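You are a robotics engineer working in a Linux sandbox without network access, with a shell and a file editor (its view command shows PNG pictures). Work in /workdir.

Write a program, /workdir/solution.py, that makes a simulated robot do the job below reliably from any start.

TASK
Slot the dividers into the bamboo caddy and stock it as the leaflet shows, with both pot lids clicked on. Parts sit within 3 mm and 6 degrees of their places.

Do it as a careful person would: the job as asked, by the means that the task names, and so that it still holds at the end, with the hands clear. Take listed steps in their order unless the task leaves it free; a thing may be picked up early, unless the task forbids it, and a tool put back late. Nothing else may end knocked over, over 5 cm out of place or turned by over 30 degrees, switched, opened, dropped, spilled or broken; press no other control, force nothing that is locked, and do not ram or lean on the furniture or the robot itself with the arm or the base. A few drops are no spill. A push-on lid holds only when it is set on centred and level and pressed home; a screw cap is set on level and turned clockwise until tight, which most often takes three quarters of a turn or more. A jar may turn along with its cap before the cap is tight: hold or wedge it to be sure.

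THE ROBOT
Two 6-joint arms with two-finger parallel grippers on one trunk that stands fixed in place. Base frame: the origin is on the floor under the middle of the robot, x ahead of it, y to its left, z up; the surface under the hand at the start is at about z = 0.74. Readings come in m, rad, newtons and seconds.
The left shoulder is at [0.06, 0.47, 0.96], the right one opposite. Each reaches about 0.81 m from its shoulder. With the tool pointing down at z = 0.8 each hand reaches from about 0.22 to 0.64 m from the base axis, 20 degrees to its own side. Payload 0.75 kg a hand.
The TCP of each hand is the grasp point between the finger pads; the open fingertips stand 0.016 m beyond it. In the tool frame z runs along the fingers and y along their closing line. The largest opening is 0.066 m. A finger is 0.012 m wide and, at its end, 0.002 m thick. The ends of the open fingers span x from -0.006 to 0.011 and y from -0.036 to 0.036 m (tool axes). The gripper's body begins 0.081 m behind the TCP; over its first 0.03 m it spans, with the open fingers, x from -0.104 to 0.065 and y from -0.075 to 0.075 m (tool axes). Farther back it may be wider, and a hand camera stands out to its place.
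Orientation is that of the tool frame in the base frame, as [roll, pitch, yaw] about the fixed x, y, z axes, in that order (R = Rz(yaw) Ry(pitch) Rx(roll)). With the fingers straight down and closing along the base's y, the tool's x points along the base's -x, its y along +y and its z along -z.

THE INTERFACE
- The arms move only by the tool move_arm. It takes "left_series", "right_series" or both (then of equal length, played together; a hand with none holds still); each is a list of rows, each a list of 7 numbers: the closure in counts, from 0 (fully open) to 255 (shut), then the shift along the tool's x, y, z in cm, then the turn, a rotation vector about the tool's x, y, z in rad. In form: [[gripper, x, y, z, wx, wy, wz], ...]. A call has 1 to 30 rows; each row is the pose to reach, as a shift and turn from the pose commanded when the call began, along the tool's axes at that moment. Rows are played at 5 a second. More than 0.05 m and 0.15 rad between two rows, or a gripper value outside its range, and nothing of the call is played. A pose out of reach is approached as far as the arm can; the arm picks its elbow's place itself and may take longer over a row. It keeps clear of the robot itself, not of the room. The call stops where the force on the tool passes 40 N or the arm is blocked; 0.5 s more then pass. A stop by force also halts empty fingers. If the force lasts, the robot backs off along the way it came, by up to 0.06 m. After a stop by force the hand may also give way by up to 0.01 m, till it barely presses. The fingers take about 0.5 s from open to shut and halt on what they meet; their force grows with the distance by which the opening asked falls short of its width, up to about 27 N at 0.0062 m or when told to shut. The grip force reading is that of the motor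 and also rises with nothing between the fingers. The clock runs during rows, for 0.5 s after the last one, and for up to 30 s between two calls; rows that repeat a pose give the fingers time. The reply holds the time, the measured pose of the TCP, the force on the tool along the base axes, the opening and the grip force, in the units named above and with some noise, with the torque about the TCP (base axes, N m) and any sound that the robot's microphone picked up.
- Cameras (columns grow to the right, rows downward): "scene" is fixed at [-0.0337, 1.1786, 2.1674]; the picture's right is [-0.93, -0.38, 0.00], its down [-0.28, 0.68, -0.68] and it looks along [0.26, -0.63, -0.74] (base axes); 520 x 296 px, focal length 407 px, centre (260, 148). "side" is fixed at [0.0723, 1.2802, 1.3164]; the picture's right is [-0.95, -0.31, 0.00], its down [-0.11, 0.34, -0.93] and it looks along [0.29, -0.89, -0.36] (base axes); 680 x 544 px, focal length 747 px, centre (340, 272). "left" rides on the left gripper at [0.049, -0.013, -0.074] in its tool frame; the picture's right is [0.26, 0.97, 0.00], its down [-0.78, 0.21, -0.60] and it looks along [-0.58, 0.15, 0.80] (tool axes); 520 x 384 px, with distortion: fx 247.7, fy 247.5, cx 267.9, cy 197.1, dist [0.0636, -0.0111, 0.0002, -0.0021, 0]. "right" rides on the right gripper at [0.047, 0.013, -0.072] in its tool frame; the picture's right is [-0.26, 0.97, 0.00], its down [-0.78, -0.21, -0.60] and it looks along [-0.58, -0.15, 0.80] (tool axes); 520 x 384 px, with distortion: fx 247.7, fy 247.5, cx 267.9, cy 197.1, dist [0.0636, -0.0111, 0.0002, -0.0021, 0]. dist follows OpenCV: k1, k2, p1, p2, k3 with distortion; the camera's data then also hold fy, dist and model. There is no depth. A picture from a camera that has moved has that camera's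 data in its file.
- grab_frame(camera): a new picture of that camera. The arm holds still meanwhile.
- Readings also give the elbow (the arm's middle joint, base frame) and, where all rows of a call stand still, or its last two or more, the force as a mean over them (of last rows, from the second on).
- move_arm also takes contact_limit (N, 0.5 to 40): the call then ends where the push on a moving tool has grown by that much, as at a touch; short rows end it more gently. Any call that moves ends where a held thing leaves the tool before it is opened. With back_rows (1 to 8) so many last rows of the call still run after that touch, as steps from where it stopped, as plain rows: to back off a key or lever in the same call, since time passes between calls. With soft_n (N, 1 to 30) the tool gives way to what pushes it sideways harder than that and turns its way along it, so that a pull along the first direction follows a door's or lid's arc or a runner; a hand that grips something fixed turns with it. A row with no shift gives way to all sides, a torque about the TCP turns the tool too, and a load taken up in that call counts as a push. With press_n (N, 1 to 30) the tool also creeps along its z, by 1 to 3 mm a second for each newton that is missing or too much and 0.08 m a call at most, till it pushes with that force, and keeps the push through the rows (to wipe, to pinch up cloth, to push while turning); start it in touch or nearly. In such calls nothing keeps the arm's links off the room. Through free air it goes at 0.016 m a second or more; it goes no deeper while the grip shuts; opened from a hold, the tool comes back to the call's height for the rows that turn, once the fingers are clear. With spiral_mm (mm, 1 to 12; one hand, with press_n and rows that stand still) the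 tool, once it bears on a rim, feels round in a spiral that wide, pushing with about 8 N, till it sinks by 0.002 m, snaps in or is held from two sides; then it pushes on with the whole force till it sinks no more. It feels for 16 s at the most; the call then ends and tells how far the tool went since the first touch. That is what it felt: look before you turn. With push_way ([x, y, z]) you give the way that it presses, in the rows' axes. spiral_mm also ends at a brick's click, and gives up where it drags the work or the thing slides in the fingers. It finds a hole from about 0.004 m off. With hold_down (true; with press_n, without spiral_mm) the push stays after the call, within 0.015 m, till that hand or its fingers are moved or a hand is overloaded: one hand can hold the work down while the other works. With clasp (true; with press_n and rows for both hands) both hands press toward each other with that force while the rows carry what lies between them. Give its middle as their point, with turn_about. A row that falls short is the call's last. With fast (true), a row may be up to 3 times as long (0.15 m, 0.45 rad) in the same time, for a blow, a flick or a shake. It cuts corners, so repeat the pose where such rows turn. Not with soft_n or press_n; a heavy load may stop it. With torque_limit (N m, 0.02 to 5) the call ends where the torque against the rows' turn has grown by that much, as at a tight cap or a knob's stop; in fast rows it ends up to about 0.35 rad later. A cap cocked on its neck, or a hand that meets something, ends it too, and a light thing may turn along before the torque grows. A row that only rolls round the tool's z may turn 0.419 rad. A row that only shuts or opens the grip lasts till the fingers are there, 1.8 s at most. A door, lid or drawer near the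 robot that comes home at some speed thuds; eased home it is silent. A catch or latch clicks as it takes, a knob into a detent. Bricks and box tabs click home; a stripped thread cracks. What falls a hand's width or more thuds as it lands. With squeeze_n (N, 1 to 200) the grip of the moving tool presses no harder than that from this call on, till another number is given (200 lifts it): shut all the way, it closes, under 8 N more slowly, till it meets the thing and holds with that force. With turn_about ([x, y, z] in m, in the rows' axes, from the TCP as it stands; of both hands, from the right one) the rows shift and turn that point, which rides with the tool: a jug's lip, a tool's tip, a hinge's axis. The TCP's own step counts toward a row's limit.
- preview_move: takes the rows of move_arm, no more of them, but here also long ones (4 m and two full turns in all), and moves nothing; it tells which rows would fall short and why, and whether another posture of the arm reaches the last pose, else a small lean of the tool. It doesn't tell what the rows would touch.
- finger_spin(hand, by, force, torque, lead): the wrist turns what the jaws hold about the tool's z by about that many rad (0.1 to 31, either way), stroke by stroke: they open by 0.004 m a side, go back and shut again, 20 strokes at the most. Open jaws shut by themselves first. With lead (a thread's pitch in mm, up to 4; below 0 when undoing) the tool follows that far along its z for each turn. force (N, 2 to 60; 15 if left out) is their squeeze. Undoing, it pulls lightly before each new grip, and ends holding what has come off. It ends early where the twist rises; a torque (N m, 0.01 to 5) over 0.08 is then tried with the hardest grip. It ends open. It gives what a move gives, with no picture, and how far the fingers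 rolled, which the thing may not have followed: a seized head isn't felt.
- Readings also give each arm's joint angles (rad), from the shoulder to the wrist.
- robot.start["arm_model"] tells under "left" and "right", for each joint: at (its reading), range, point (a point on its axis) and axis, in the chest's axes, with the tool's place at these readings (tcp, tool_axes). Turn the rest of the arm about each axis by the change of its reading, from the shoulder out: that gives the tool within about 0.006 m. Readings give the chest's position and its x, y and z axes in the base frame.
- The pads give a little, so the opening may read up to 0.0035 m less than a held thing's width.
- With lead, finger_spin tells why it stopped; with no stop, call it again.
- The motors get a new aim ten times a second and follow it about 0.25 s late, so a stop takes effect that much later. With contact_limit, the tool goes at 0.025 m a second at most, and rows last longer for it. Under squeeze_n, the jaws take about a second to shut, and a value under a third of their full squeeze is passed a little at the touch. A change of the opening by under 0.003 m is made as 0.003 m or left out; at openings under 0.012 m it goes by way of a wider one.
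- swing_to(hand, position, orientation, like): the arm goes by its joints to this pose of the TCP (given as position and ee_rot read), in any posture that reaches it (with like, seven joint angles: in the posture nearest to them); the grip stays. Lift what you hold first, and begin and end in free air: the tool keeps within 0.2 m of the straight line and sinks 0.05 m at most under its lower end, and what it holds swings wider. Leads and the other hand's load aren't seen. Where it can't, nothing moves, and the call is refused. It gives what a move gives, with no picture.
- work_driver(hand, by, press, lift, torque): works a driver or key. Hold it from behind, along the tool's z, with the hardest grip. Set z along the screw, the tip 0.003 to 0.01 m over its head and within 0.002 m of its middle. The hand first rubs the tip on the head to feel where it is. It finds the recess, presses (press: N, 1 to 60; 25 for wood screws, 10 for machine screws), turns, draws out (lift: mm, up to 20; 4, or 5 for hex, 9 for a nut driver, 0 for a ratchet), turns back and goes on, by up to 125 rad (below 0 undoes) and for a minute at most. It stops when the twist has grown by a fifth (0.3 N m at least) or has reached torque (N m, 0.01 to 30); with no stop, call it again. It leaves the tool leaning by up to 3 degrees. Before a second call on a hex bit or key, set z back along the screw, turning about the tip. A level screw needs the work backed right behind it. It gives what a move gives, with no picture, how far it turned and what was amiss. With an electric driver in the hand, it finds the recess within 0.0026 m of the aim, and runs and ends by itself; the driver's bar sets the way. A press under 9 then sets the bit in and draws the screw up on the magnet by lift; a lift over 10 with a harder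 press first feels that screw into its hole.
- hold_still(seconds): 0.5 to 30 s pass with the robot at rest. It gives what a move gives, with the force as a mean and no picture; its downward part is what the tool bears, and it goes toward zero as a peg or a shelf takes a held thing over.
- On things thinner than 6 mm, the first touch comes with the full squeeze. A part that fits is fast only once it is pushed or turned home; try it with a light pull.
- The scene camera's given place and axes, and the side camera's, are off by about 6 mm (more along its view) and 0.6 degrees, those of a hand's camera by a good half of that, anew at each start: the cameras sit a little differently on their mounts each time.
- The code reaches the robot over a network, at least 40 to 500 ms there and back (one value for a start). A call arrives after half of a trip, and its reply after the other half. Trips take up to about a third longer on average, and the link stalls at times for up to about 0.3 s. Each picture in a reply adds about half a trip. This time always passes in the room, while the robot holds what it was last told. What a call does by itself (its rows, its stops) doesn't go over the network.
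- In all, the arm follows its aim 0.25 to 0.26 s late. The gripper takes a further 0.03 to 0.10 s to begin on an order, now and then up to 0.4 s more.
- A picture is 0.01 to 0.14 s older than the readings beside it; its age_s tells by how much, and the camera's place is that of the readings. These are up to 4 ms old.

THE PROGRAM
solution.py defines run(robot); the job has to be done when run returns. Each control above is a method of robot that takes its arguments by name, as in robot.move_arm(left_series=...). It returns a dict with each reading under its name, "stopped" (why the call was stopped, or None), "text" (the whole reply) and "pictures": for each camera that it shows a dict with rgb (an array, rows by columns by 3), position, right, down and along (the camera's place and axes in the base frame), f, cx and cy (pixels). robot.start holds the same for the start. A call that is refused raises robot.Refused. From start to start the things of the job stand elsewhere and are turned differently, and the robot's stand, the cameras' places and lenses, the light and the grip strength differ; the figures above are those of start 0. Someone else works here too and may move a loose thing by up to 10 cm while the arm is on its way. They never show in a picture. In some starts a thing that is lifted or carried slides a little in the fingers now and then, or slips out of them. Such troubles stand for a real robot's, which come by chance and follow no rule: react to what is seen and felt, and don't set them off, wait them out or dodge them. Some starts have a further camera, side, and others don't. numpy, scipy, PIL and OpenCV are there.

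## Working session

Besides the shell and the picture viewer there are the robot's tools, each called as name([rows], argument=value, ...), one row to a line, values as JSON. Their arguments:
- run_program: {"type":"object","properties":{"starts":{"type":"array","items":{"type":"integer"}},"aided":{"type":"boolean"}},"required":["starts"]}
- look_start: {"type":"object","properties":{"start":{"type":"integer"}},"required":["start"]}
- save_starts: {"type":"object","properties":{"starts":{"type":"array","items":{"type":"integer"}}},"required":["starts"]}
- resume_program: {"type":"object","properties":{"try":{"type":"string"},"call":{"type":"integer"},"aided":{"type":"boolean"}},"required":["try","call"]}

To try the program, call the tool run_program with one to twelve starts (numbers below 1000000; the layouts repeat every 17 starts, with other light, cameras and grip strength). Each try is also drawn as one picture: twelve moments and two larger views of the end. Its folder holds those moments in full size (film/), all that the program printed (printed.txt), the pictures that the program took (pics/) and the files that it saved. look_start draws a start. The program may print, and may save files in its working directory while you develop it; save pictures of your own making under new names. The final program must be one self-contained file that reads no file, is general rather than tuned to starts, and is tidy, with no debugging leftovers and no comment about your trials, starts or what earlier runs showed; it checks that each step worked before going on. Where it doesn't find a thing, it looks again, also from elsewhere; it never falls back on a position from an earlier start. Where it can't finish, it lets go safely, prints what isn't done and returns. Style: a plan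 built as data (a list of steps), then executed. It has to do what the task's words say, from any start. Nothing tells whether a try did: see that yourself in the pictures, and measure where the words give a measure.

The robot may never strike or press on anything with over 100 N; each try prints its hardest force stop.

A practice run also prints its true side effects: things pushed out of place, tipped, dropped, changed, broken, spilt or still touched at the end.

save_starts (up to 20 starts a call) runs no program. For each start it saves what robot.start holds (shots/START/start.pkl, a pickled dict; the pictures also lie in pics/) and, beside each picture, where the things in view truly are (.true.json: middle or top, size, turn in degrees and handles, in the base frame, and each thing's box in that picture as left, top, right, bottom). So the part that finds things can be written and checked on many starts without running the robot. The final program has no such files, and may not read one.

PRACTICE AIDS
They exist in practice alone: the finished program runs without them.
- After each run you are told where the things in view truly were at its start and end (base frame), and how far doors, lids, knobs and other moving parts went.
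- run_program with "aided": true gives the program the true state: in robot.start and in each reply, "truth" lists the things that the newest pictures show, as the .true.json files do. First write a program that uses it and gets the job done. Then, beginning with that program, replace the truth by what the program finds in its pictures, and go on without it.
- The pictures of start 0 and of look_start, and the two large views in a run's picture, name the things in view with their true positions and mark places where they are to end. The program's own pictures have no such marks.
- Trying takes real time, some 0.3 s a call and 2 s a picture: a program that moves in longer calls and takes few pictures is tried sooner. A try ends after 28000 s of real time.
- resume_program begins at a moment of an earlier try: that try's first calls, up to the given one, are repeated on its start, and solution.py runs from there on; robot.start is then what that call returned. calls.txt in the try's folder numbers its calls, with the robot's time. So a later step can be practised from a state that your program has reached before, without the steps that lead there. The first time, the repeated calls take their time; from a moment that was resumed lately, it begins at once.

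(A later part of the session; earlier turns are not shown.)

run_program(starts=[47,54,44,55,57,64,66,71], aided=true)

```text
start 47: the program ran to its end; ended at 2391 s after 1147 calls; force stops 0; side effects: none; picture: runs/027_start47/film.png
truly, at the start (base frame, m): bamboo caddy middle [0.466, -0.084, 0.762], turned 102.0 degrees; long divider middle [0.274, -0.147, 0.764], turned -71.0 degrees; short divider middle [0.375, 0.217, 0.764], turned -114.0 degrees; short divider middle [0.411, 0.201, 0.764], turned -114.0 degrees; short divider middle [0.448, 0.184, 0.764], turned -114.0 degrees; mini shampoo middle [0.587, -0.081, 0.785], turned 89.0 degrees; mini conditioner middle [0.597, -0.171, 0.785], turned -156.0 degrees; mini shower gel middle [0.411, -0.43, 0.785], turned -11.0 degrees; mini lotion middle [0.42, -0.357, 0.785], turned -35.0 degrees; swab pot middle [0.337, 0.367, 0.769], turned 126.0 degrees; cotton pad pot middle [0.637, 0.205, 0.769], turned 95.0 degrees; shower cap box middle [0.604, -0.394, 0.77], turned -68.0 degrees; bath cube box middle [0.579, -0.261, 0.77], turned 30.0 degrees; pot lid middle [0.27, -0.005, 0.754], turned -80.0 degrees; pot lid middle [0.601, 0.07, 0.754], turned -166.0 degrees; slotted rest middle [0.274, -0.147, 0.748], turned -71.0 degrees
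truly, at the end (base frame, m): bamboo caddy middle [0.463, -0.086, 0.762], turned 101.0 degrees; long divider middle [0.463, -0.086, 0.766], turned -79.0 degrees; short divider middle [0.453, -0.037, 0.766], turned -169.0 degrees; short divider middle [0.462, -0.086, 0.766], turned -169.0 degrees; short divider middle [0.472, -0.137, 0.766], turned -169.0 degrees; mini shampoo middle [0.452, -0.166, 0.793], turned 71.0 degrees; mini conditioner middle [0.442, -0.117, 0.793], turned -102.0 degrees; mini shower gel middle [0.433, -0.067, 0.793], turned -3.0 degrees; mini lotion middle [0.422, -0.017, 0.793], turned -39.0 degrees; swab pot middle [0.502, -0.157, 0.777], turned 90.0 degrees; cotton pad pot middle [0.473, -0.006, 0.777], turned 55.0 degrees; shower cap box middle [0.492, -0.107, 0.778], turned -80.0 degrees; bath cube box middle [0.481, -0.057, 0.778], turned 10.0 degrees; pot lid middle [0.473, -0.006, 0.813], turned -47.0 degrees; pot lid middle [0.502, -0.157, 0.813], turned 116.0 degrees; slotted rest middle [0.408, 0.202, 0.748], turned -114.0 degrees
False 0.2/1.2 1.9/2.0 1.8/1.4 0.6/1.9 0.3/1.2 1.2/2.4 1.8/3.1 0.3/0.5
False 0.2/0.5 0.8/1.4 3.4/3.0 0.5/1.9 0.3/1.2 1.3/2.3 0.1/1.0 0.4/0.5
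True 0.2/0.6 0.7/1.4 0.5/1.2 0.6/1.9 0.3/1.2 1.3/2.3 0.1/1.0 0.4/0.4
The caddy is stocked and both lids are clicked on.
gap 19 elbow 41 calls 1147 clock 2390.9 cpu 167 wall 1798

start 54: the program ran to its end; ended at 1613 s after 823 calls; force stops 0; side effects: none; picture: runs/027_start54/film.png
truly, at the start (base frame, m): bamboo caddy middle [0.528, -0.021, 0.762], turned 81.0 degrees; long divider middle [0.314, 0.016, 0.764], turned -84.0 degrees; short divider middle [0.311, 0.238, 0.764], turned -83.0 degrees; short divider middle [0.35, 0.243, 0.764], turned -83.0 degrees; short divider middle [0.39, 0.248, 0.764], turned -83.0 degrees; mini shampoo middle [0.389, -0.202, 0.785], turned -69.0 degrees; mini conditioner middle [0.326, -0.346, 0.785], turned 145.0 degrees; mini shower gel middle [0.569, -0.222, 0.785], turned 31.0 degrees; mini lotion middle [0.451, -0.294, 0.785], turned 92.0 degrees; swab pot middle [0.487, 0.37, 0.769], turned 171.0 degrees; cotton pad pot middle [0.556, 0.192, 0.769], turned 146.0 degrees; shower cap box middle [0.369, -0.101, 0.77], turned -147.0 degrees; bath cube box middle [0.478, -0.208, 0.77], turned -46.0 degrees; pot lid middle [0.395, 0.043, 0.754], turned 18.0 degrees; pot lid middle [0.636, 0.292, 0.754], turned 52.0 degrees; slotted rest middle [0.314, 0.016, 0.748], turned -84.0 degrees
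truly, at the end (base frame, m): bamboo caddy middle [0.53, -0.021, 0.762], turned 80.0 degrees; long divider middle [0.529, -0.021, 0.766], turned -100.0 degrees; short divider middle [0.538, 0.03, 0.766], turned 170.0 degrees; short divider middle [0.53, -0.021, 0.766], turned 170.0 degrees; short divider middle [0.521, -0.071, 0.766], turned 170.0 degrees; mini shampoo middle [0.492, -0.092, 0.793], turned -93.0 degrees; mini conditioner middle [0.501, -0.043, 0.793], turned 139.0 degrees; mini shower gel middle [0.509, 0.008, 0.793], turned 34.0 degrees; mini lotion middle [0.518, 0.059, 0.793], turned 128.0 degrees; swab pot middle [0.542, -0.101, 0.777], turned 132.0 degrees; cotton pad pot middle [0.568, 0.051, 0.777], turned 104.0 degrees; shower cap box middle [0.55, -0.052, 0.778], turned 170.0 degrees; bath cube box middle [0.558, 0.001, 0.778], turned -100.0 degrees; pot lid middle [0.542, -0.101, 0.813], turned -5.0 degrees; pot lid middle [0.568, 0.051, 0.813], turned 1.0 degrees; slotted rest middle [0.349, 0.243, 0.748], turned -84.0 degrees
T: lid 1 isn't where it was.
True 0.5/0.3 1.4/1.1 0.7/0.4 0.3/0.6 1.3/1.9 0.9/1.7 1.0/0.6 1.2/0.8
The caddy is stocked and both lids are clicked on.
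gap 14 elbow 36 calls 823 clock 1612.4 cpu 120 wall 1264

start 44: the program ran to its end; ended at 1744 s after 863 calls; force stops 0; side effects: none; picture: runs/027_start44/film.png
truly, at the start (base frame, m): bamboo caddy middle [0.379, -0.019, 0.762], turned -90.0 degrees; long divider middle [0.227, 0.028, 0.764], turned -97.0 degrees; short divider middle [0.246, 0.211, 0.764], turned -100.0 degrees; short divider middle [0.285, 0.204, 0.764], turned -100.0 degrees; short divider middle [0.325, 0.197, 0.764], turned -100.0 degrees; mini shampoo middle [0.578, -0.055, 0.785], turned 55.0 degrees; mini conditioner middle [0.523, 0.076, 0.785], turned -101.0 degrees; mini shower gel middle [0.238, -0.134, 0.785], turned -95.0 degrees; mini lotion middle [0.445, -0.215, 0.785], turned 65.0 degrees; swab pot middle [0.538, 0.163, 0.769], turned -127.0 degrees; cotton pad pot middle [0.438, 0.316, 0.769], turned 80.0 degrees; shower cap box middle [0.504, -0.39, 0.77], turned 171.0 degrees; bath cube box middle [0.48, -0.08, 0.77], turned -13.0 degrees; pot lid middle [0.251, 0.327, 0.754], turned -149.0 degrees; pot lid middle [0.428, 0.432, 0.754], turned -26.0 degrees; slotted rest middle [0.285, 0.204, 0.748], turned -100.0 degrees
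truly, at the end (base frame, m): bamboo caddy middle [0.378, -0.018, 0.762], turned -90.0 degrees; long divider middle [0.378, -0.018, 0.766], turned 90.0 degrees; short divider middle [0.378, -0.069, 0.766], turned 180.0 degrees; short divider middle [0.378, -0.018, 0.766], turned 180.0 degrees; short divider middle [0.378, 0.033, 0.766], turned 180.0 degrees; mini shampoo middle [0.403, 0.059, 0.793], turned 55.0 degrees; mini conditioner middle [0.404, 0.006, 0.793], turned -129.0 degrees; mini shower gel middle [0.403, -0.042, 0.793], turned -125.0 degrees; mini lotion middle [0.403, -0.095, 0.793], turned 80.0 degrees; swab pot middle [0.352, 0.059, 0.777], turned -158.0 degrees; cotton pad pot middle [0.351, -0.093, 0.777], turned 78.0 degrees; shower cap box middle [0.352, 0.008, 0.778], turned -180.0 degrees; bath cube box middle [0.352, -0.043, 0.778], turned -1.0 degrees; pot lid middle [0.352, 0.059, 0.813], turned -113.0 degrees; pot lid middle [0.351, -0.093, 0.813], turned -37.0 degrees; slotted rest middle [0.286, 0.204, 0.748], turned -99.0 degrees
False 1.1/0.9 1.0/1.5 1.1/1.6 0.4/0.5 1.8/2.0 1.1/0.6 0.9/0.9 1.4/1.9
True 1.2/0.9 1.0/1.5 1.2/1.6 0.4/0.5 1.2/0.7 1.1/0.6 1.0/0.8 1.4/1.9
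The caddy is stocked and both lids are clicked on.
gap 18 elbow 42 calls 863 clock 1744.2 cpu 146 wall 1355

start 55: the program ran to its end; ended at 1737 s after 919 calls; force stops 0; side effects: none; picture: runs/027_start55/film.png
truly, at the start (base frame, m): bamboo caddy middle [0.518, 0.005, 0.762], turned 109.0 degrees; long divider middle [0.367, -0.01, 0.764], turned -75.0 degrees; short divider middle [0.359, 0.216, 0.764], turned -72.0 degrees; short divider middle [0.397, 0.228, 0.764], turned -72.0 degrees; short divider middle [0.435, 0.241, 0.764], turned -72.0 degrees; mini shampoo middle [0.677, 0.065, 0.785], turned -175.0 degrees; mini conditioner middle [0.506, -0.291, 0.785], turned -53.0 degrees; mini shower gel middle [0.654, -0.094, 0.785], turned 13.0 degrees; mini lotion middle [0.64, -0.373, 0.785], turned 110.0 degrees; swab pot middle [0.632, 0.188, 0.769], turned 96.0 degrees; cotton pad pot middle [0.549, 0.234, 0.769], turned -116.0 degrees; shower cap box middle [0.378, -0.435, 0.77], turned 72.0 degrees; bath cube box middle [0.428, -0.191, 0.77], turned -12.0 degrees; pot lid middle [0.72, 0.281, 0.754], turned -166.0 degrees; pot lid middle [0.574, 0.302, 0.754], turned 79.0 degrees; slotted rest middle [0.367, -0.01, 0.748], turned -75.0 degrees
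truly, at the end (base frame, m): bamboo caddy middle [0.525, 0.015, 0.762], turned 108.0 degrees; long divider middle [0.525, 0.014, 0.766], turned -72.0 degrees; short divider middle [0.509, 0.063, 0.766], turned -162.0 degrees; short divider middle [0.525, 0.015, 0.766], turned -162.0 degrees; short divider middle [0.541, -0.034, 0.766], turned -162.0 degrees; mini shampoo middle [0.523, -0.066, 0.793], turned -173.0 degrees; mini conditioner middle [0.508, -0.017, 0.793], turned -6.0 degrees; mini shower gel middle [0.493, 0.031, 0.793], turned 0.0 degrees; mini lotion middle [0.478, 0.079, 0.793], turned 174.0 degrees; swab pot middle [0.573, -0.051, 0.777], turned 84.0 degrees; cotton pad pot middle [0.525, 0.096, 0.777], turned -97.0 degrees; shower cap box middle [0.557, -0.002, 0.778], turned -163.0 degrees; bath cube box middle [0.542, 0.046, 0.778], turned 17.0 degrees; pot lid middle [0.525, 0.096, 0.813], turned 167.0 degrees; pot lid middle [0.573, -0.051, 0.813], turned 3.0 degrees; slotted rest middle [0.393, 0.227, 0.748], turned -72.0 degrees
False 1.0/0.8 0.7/0.3 0.4/0.7 2.0/0.8 0.5/0.3 1.4/1.0 1.1/1.0 1.0/1.4
True 1.0/0.8 0.6/0.3 0.3/0.7 1.4/1.3 0.5/0.3 1.4/1.0 1.1/1.0 1.0/1.4
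The caddy is stocked and both lids are clicked on.
gap 16 elbow 38 calls 919 clock 1736.7 cpu 143 wall 1373

start 57: the program ran to its end; ended at 1668 s after 901 calls; force stops 0; side effects: none; picture: runs/027_start57/film.png
truly, at the start (base frame, m): bamboo caddy middle [0.384, -0.047, 0.762], turned -78.0 degrees; long divider middle [0.228, 0.042, 0.764], turned -102.0 degrees; short divider middle [0.273, 0.249, 0.764], turned -86.0 degrees; short divider middle [0.313, 0.252, 0.764], turned -86.0 degrees; short divider middle [0.353, 0.254, 0.764], turned -86.0 degrees; mini shampoo middle [0.585, -0.212, 0.785], turned 41.0 degrees; mini conditioner middle [0.519, -0.111, 0.785], turned 36.0 degrees; mini shower gel middle [0.442, -0.434, 0.785], turned -176.0 degrees; mini lotion middle [0.571, -0.028, 0.785], turned 147.0 degrees; swab pot middle [0.36, 0.117, 0.769], turned 4.0 degrees; cotton pad pot middle [0.523, 0.044, 0.769], turned 121.0 degrees; shower cap box middle [0.399, -0.247, 0.77], turned 123.0 degrees; bath cube box middle [0.302, -0.291, 0.77], turned -161.0 degrees; pot lid middle [0.364, 0.364, 0.754], turned -104.0 degrees; pot lid middle [0.481, 0.255, 0.754], turned -145.0 degrees; slotted rest middle [0.228, 0.042, 0.748], turned -102.0 degrees
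truly, at the end (base frame, m): bamboo caddy middle [0.385, -0.05, 0.762], turned -78.0 degrees; long divider middle [0.385, -0.05, 0.766], turned -78.0 degrees; short divider middle [0.396, -0.1, 0.766], turned -168.0 degrees; short divider middle [0.385, -0.05, 0.766], turned -168.0 degrees; short divider middle [0.375, -0.001, 0.766], turned -168.0 degrees; mini shampoo middle [0.394, 0.03, 0.793], turned 83.0 degrees; mini conditioner middle [0.405, -0.02, 0.793], turned 63.0 degrees; mini shower gel middle [0.416, -0.07, 0.793], turned -103.0 degrees; mini lotion middle [0.427, -0.12, 0.793], turned -170.0 degrees; swab pot middle [0.345, 0.019, 0.777], turned -14.0 degrees; cotton pad pot middle [0.377, -0.13, 0.777], turned 145.0 degrees; shower cap box middle [0.356, -0.03, 0.778], turned 101.0 degrees; bath cube box middle [0.365, -0.08, 0.778], turned -168.0 degrees; pot lid middle [0.377, -0.13, 0.813], turned -93.0 degrees; pot lid middle [0.345, 0.019, 0.813], turned 168.0 degrees; slotted rest middle [0.314, 0.252, 0.748], turned -86.0 degrees
T: lid 1 isn't where it was.
False 0.2/0.5 0.1/0.6 0.2/0.8 2.4/2.4 1.3/1.5 0.6/0.6 0.5/1.3 0.6/0.6
False 0.2/0.5 0.3/0.7 0.2/0.8 3.3/3.2 1.7/1.5 0.3/0.7 0.6/1.3 0.9/0.6
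True 0.2/0.5 0.3/0.7 0.2/0.8 0.7/1.0 1.7/1.5 0.2/0.7 0.6/1.3 0.9/0.5
The caddy is stocked and both lids are clicked on.
gap 19 elbow 41 calls 901 clock 1667.5 cpu 140 wall 1324

start 64: the program ran to its end; ended at 2058 s after 1077 calls; force stops 0; side effects: none; picture: runs/027_start64/film.png
truly, at the start (base frame, m): bamboo caddy middle [0.466, -0.084, 0.762], turned 102.0 degrees; long divider middle [0.274, -0.147, 0.764], turned -71.0 degrees; short divider middle [0.375, 0.217, 0.764], turned -114.0 degrees; short divider middle [0.411, 0.201, 0.764], turned -114.0 degrees; short divider middle [0.448, 0.184, 0.764], turned -114.0 degrees; mini shampoo middle [0.587, -0.081, 0.785], turned 89.0 degrees; mini conditioner middle [0.597, -0.171, 0.785], turned -156.0 degrees; mini shower gel middle [0.411, -0.43, 0.785], turned -11.0 degrees; mini lotion middle [0.42, -0.357, 0.785], turned -35.0 degrees; swab pot middle [0.337, 0.367, 0.769], turned 126.0 degrees; cotton pad pot middle [0.637, 0.205, 0.769], turned 95.0 degrees; shower cap box middle [0.604, -0.394, 0.77], turned -68.0 degrees; bath cube box middle [0.579, -0.261, 0.77], turned 30.0 degrees; pot lid middle [0.27, -0.005, 0.754], turned -80.0 degrees; pot lid middle [0.601, 0.07, 0.754], turned -166.0 degrees; slotted rest middle [0.274, -0.147, 0.748], turned -71.0 degrees
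truly, at the end (base frame, m): bamboo caddy middle [0.466, -0.084, 0.762], turned 101.0 degrees; long divider middle [0.465, -0.084, 0.766], turned -79.0 degrees; short divider middle [0.456, -0.033, 0.766], turned -169.0 degrees; short divider middle [0.465, -0.084, 0.766], turned -169.0 degrees; short divider middle [0.475, -0.134, 0.766], turned -169.0 degrees; mini shampoo middle [0.455, -0.165, 0.793], turned 69.0 degrees; mini conditioner middle [0.445, -0.113, 0.793], turned -101.0 degrees; mini shower gel middle [0.435, -0.062, 0.793], turned 0.0 degrees; mini lotion middle [0.425, -0.013, 0.793], turned 87.0 degrees; swab pot middle [0.506, -0.155, 0.777], turned 108.0 degrees; cotton pad pot middle [0.474, -0.003, 0.777], turned 59.0 degrees; shower cap box middle [0.495, -0.103, 0.778], turned -79.0 degrees; bath cube box middle [0.485, -0.054, 0.778], turned 101.0 degrees; pot lid middle [0.474, -0.003, 0.813], turned -45.0 degrees; pot lid middle [0.506, -0.155, 0.813], turned -170.0 degrees; slotted rest middle [0.405, 0.204, 0.748], turned -112.0 degrees
T: right arm was stopped: stopped in row 5 (right hand): the
True 1.1/1.1 0.2/1.2 1.5/2.1 0.4/1.6 0.6/1.5 0.3/1.2 1.6/0.9 1.5/2.8
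The caddy is stocked and both lids are clicked on.
gap 20 elbow 41 calls 1077 clock 2058.2 cpu 157 wall 1605

start 66: the program ran to its end; ended at 1624 s after 838 calls; force stops 0; side effects: none; picture: runs/027_start66/film.png
truly, at the start (base frame, m): bamboo caddy middle [0.516, -0.091, 0.762], turned 174.0 degrees; long divider middle [0.263, 0.076, 0.764], turned -87.0 degrees; short divider middle [0.253, 0.27, 0.764], turned -91.0 degrees; short divider middle [0.293, 0.269, 0.764], turned -91.0 degrees; short divider middle [0.333, 0.269, 0.764], turned -91.0 degrees; mini shampoo middle [0.281, -0.346, 0.785], turned 145.0 degrees; mini conditioner middle [0.431, -0.24, 0.785], turned -21.0 degrees; mini shower gel middle [0.661, -0.366, 0.785], turned -74.0 degrees; mini lotion middle [0.558, -0.26, 0.785], turned 149.0 degrees; swab pot middle [0.531, 0.084, 0.769], turned 54.0 degrees; cotton pad pot middle [0.582, 0.264, 0.769], turned -36.0 degrees; shower cap box middle [0.302, -0.166, 0.77], turned -145.0 degrees; bath cube box middle [0.37, 0.039, 0.77], turned -111.0 degrees; pot lid middle [0.386, 0.42, 0.754], turned 10.0 degrees; pot lid middle [0.573, 0.171, 0.754], turned 69.0 degrees; slotted rest middle [0.263, 0.076, 0.748], turned -87.0 degrees
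truly, at the end (base frame, m): bamboo caddy middle [0.52, -0.086, 0.762], turned 173.0 degrees; long divider middle [0.52, -0.086, 0.766], turned 173.0 degrees; short divider middle [0.469, -0.081, 0.766], turned -97.0 degrees; short divider middle [0.519, -0.086, 0.766], turned -97.0 degrees; short divider middle [0.57, -0.093, 0.766], turned -97.0 degrees; mini shampoo middle [0.593, -0.121, 0.793], turned 109.0 degrees; mini conditioner middle [0.541, -0.116, 0.793], turned 2.0 degrees; mini shower gel middle [0.491, -0.11, 0.793], turned -51.0 degrees; mini lotion middle [0.441, -0.102, 0.793], turned 172.0 degrees; swab pot middle [0.598, -0.069, 0.777], turned 79.0 degrees; cotton pad pot middle [0.447, -0.053, 0.777], turned -100.0 degrees; shower cap box middle [0.548, -0.064, 0.778], turned 174.0 degrees; bath cube box middle [0.498, -0.058, 0.778], turned -97.0 degrees; pot lid middle [0.447, -0.053, 0.813], turned 9.0 degrees; pot lid middle [0.598, -0.069, 0.813], turned 14.0 degrees; slotted rest middle [0.293, 0.269, 0.748], turned -91.0 degrees
True 0.8/1.0 1.1/2.3 0.7/1.7 1.8/0.7 0.8/0.5 1.0/0.5 1.0/1.0 0.4/1.0
The caddy is stocked and both lids are clicked on.
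gap 17 elbow 40 calls 838 clock 1623.6 cpu 114 wall 1237

start 71: the program ran to its end; ended at 3701 s after 1828 calls; force stops 0; side effects: none; picture: runs/027_start71/film.png
truly, at the start (base frame, m): bamboo caddy middle [0.528, -0.021, 0.762], turned 81.0 degrees; long divider middle [0.314, 0.016, 0.764], turned -84.0 degrees; short divider middle [0.311, 0.238, 0.764], turned -83.0 degrees; short divider middle [0.35, 0.243, 0.764], turned -83.0 degrees; short divider middle [0.39, 0.247, 0.764], turned -83.0 degrees; mini shampoo middle [0.389, -0.202, 0.785], turned -69.0 degrees; mini conditioner middle [0.326, -0.346, 0.785], turned 145.0 degrees; mini shower gel middle [0.569, -0.222, 0.785], turned 31.0 degrees; mini lotion middle [0.451, -0.294, 0.785], turned 92.0 degrees; swab pot middle [0.487, 0.37, 0.769], turned 171.0 degrees; cotton pad pot middle [0.557, 0.192, 0.769], turned 146.0 degrees; shower cap box middle [0.369, -0.101, 0.77], turned -147.0 degrees; bath cube box middle [0.477, -0.208, 0.77], turned -46.0 degrees; pot lid middle [0.395, 0.042, 0.754], turned 18.0 degrees; pot lid middle [0.636, 0.292, 0.754], turned 52.0 degrees; slotted rest middle [0.314, 0.016, 0.748], turned -84.0 degrees
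truly, at the end (base frame, m): bamboo caddy middle [0.532, -0.022, 0.762], turned 81.0 degrees; long divider middle [0.531, -0.022, 0.766], turned -99.0 degrees; short divider middle [0.54, 0.029, 0.766], turned 171.0 degrees; short divider middle [0.532, -0.022, 0.766], turned 171.0 degrees; short divider middle [0.523, -0.072, 0.766], turned 171.0 degrees; mini shampoo middle [0.494, -0.092, 0.793], turned -89.0 degrees; mini conditioner middle [0.503, -0.044, 0.793], turned 137.0 degrees; mini shower gel middle [0.51, 0.007, 0.793], turned 37.0 degrees; mini lotion middle [0.517, 0.057, 0.793], turned 129.0 degrees; swab pot middle [0.545, -0.103, 0.777], turned 138.0 degrees; cotton pad pot middle [0.571, 0.049, 0.777], turned -67.0 degrees; shower cap box middle [0.553, -0.053, 0.778], turned 168.0 degrees; bath cube box middle [0.561, 0.0, 0.778], turned -9.0 degrees; pot lid middle [0.545, -0.103, 0.813], turned -3.0 degrees; pot lid middle [0.405, -0.048, 0.754], turned 15.0 degrees; slotted rest middle [0.346, 0.243, 0.748], turned -83.0 degrees
T: short divider 3 doesn't go in.
T: right arm was stopped: stopped in row 6 (right hand): the
T: fingers missed the bath cube box.
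T: left arm was stopped: stopped in row 10 (left hand): the 
T: lid 2 doesn't go in.
T: lid 2 doesn't go in.
T: lid 2 doesn't go in.
T: lid 2 doesn't go in.
T: lid 2 doesn't go in.
T: lid 2 doesn't go in.
T: lid 2 doesn't go in.
T: lid 2 doesn't go in.
Stopping, as the lid could not be put in its place.
Not done: pad pot on the caddy, lid on the pad pot
gap 13 elbow 31 calls 1828 clock 3701.2 cpu 310 wall 2885
```

```bash
cd /workdir && ls && ls runs | tail -30 && wc -l src/*.py && cat build.sh
```

```text
build.sh
dev
pics
runs
shots
solution.py
src
start0
024_start11
024_start14
024_start16
024_start38
024_start40
024_start41
024_start42
024_start43
025_start44
025_start45
025_start46
025_start47
025_start48
025_start49
025_start50
025_start51
025_start52
025_start53
025_start54
025_start56
026_start47
026_start54
027_start44
027_start47
027_start54
027_start55
027_start57
027_start64
027_start66
027_start71
   141 src/a_geometry.py
   164 src/b_shapes.py
   462 src/c_vision.py
   317 src/d_search.py
   165 src/e_arm.py
   401 src/f_planning.py
    41 src/g_plan.py
   581 src/h_job.py
  2272 total
#!/bin/bash
cd /workdir; cat src/*.py > solution.py; for f in "$@"; do cat dev/$f.py >> solution.py; done; python -c "import ast;ast.parse(open('/workdir/solution.py').read())"
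```

```bash
cd /workdir && ls runs/027_start71 runs/027_start71/fall runs/027_start71/film 2>/dev/null | head -100; cat runs/027_start71/printed.txt | tail -40
```

```text
runs/027_start71:
calls.txt
fall
film
film.png
log.txt
mounts.pkl
moves.pkl
ov
pics
printed.txt
solution.py

runs/027_start71/fall:
1.pkl
2.pkl
3.pkl
4.pkl

runs/027_start71/film:
00_0s.png
01_92s.png
02_175s.png
03_347s.png
04_664s.png
05_910s.png
06_1248s.png
07_1539s.png
08_2116s.png
09_2884s.png
10_3198s.png
11_3701s.png
T: short divider 3 doesn't go in.
T: right arm was stopped: stopped in row 6 (right hand): the
T: fingers missed the bath cube box.
T: left arm was stopped: stopped in row 10 (left hand): the 
T: lid 2 doesn't go in.
T: lid 2 doesn't go in.
T: lid 2 doesn't go in.
T: lid 2 doesn't go in.
T: lid 2 doesn't go in.
T: lid 2 doesn't go in.
T: lid 2 doesn't go in.
T: lid 2 doesn't go in.
Stopping, as the lid could not be put in its place.
Not done: pad pot on the caddy, lid on the pad pot
gap 13 elbow 31 calls 1828 clock 3701.2 cpu 310 wall 2885
```

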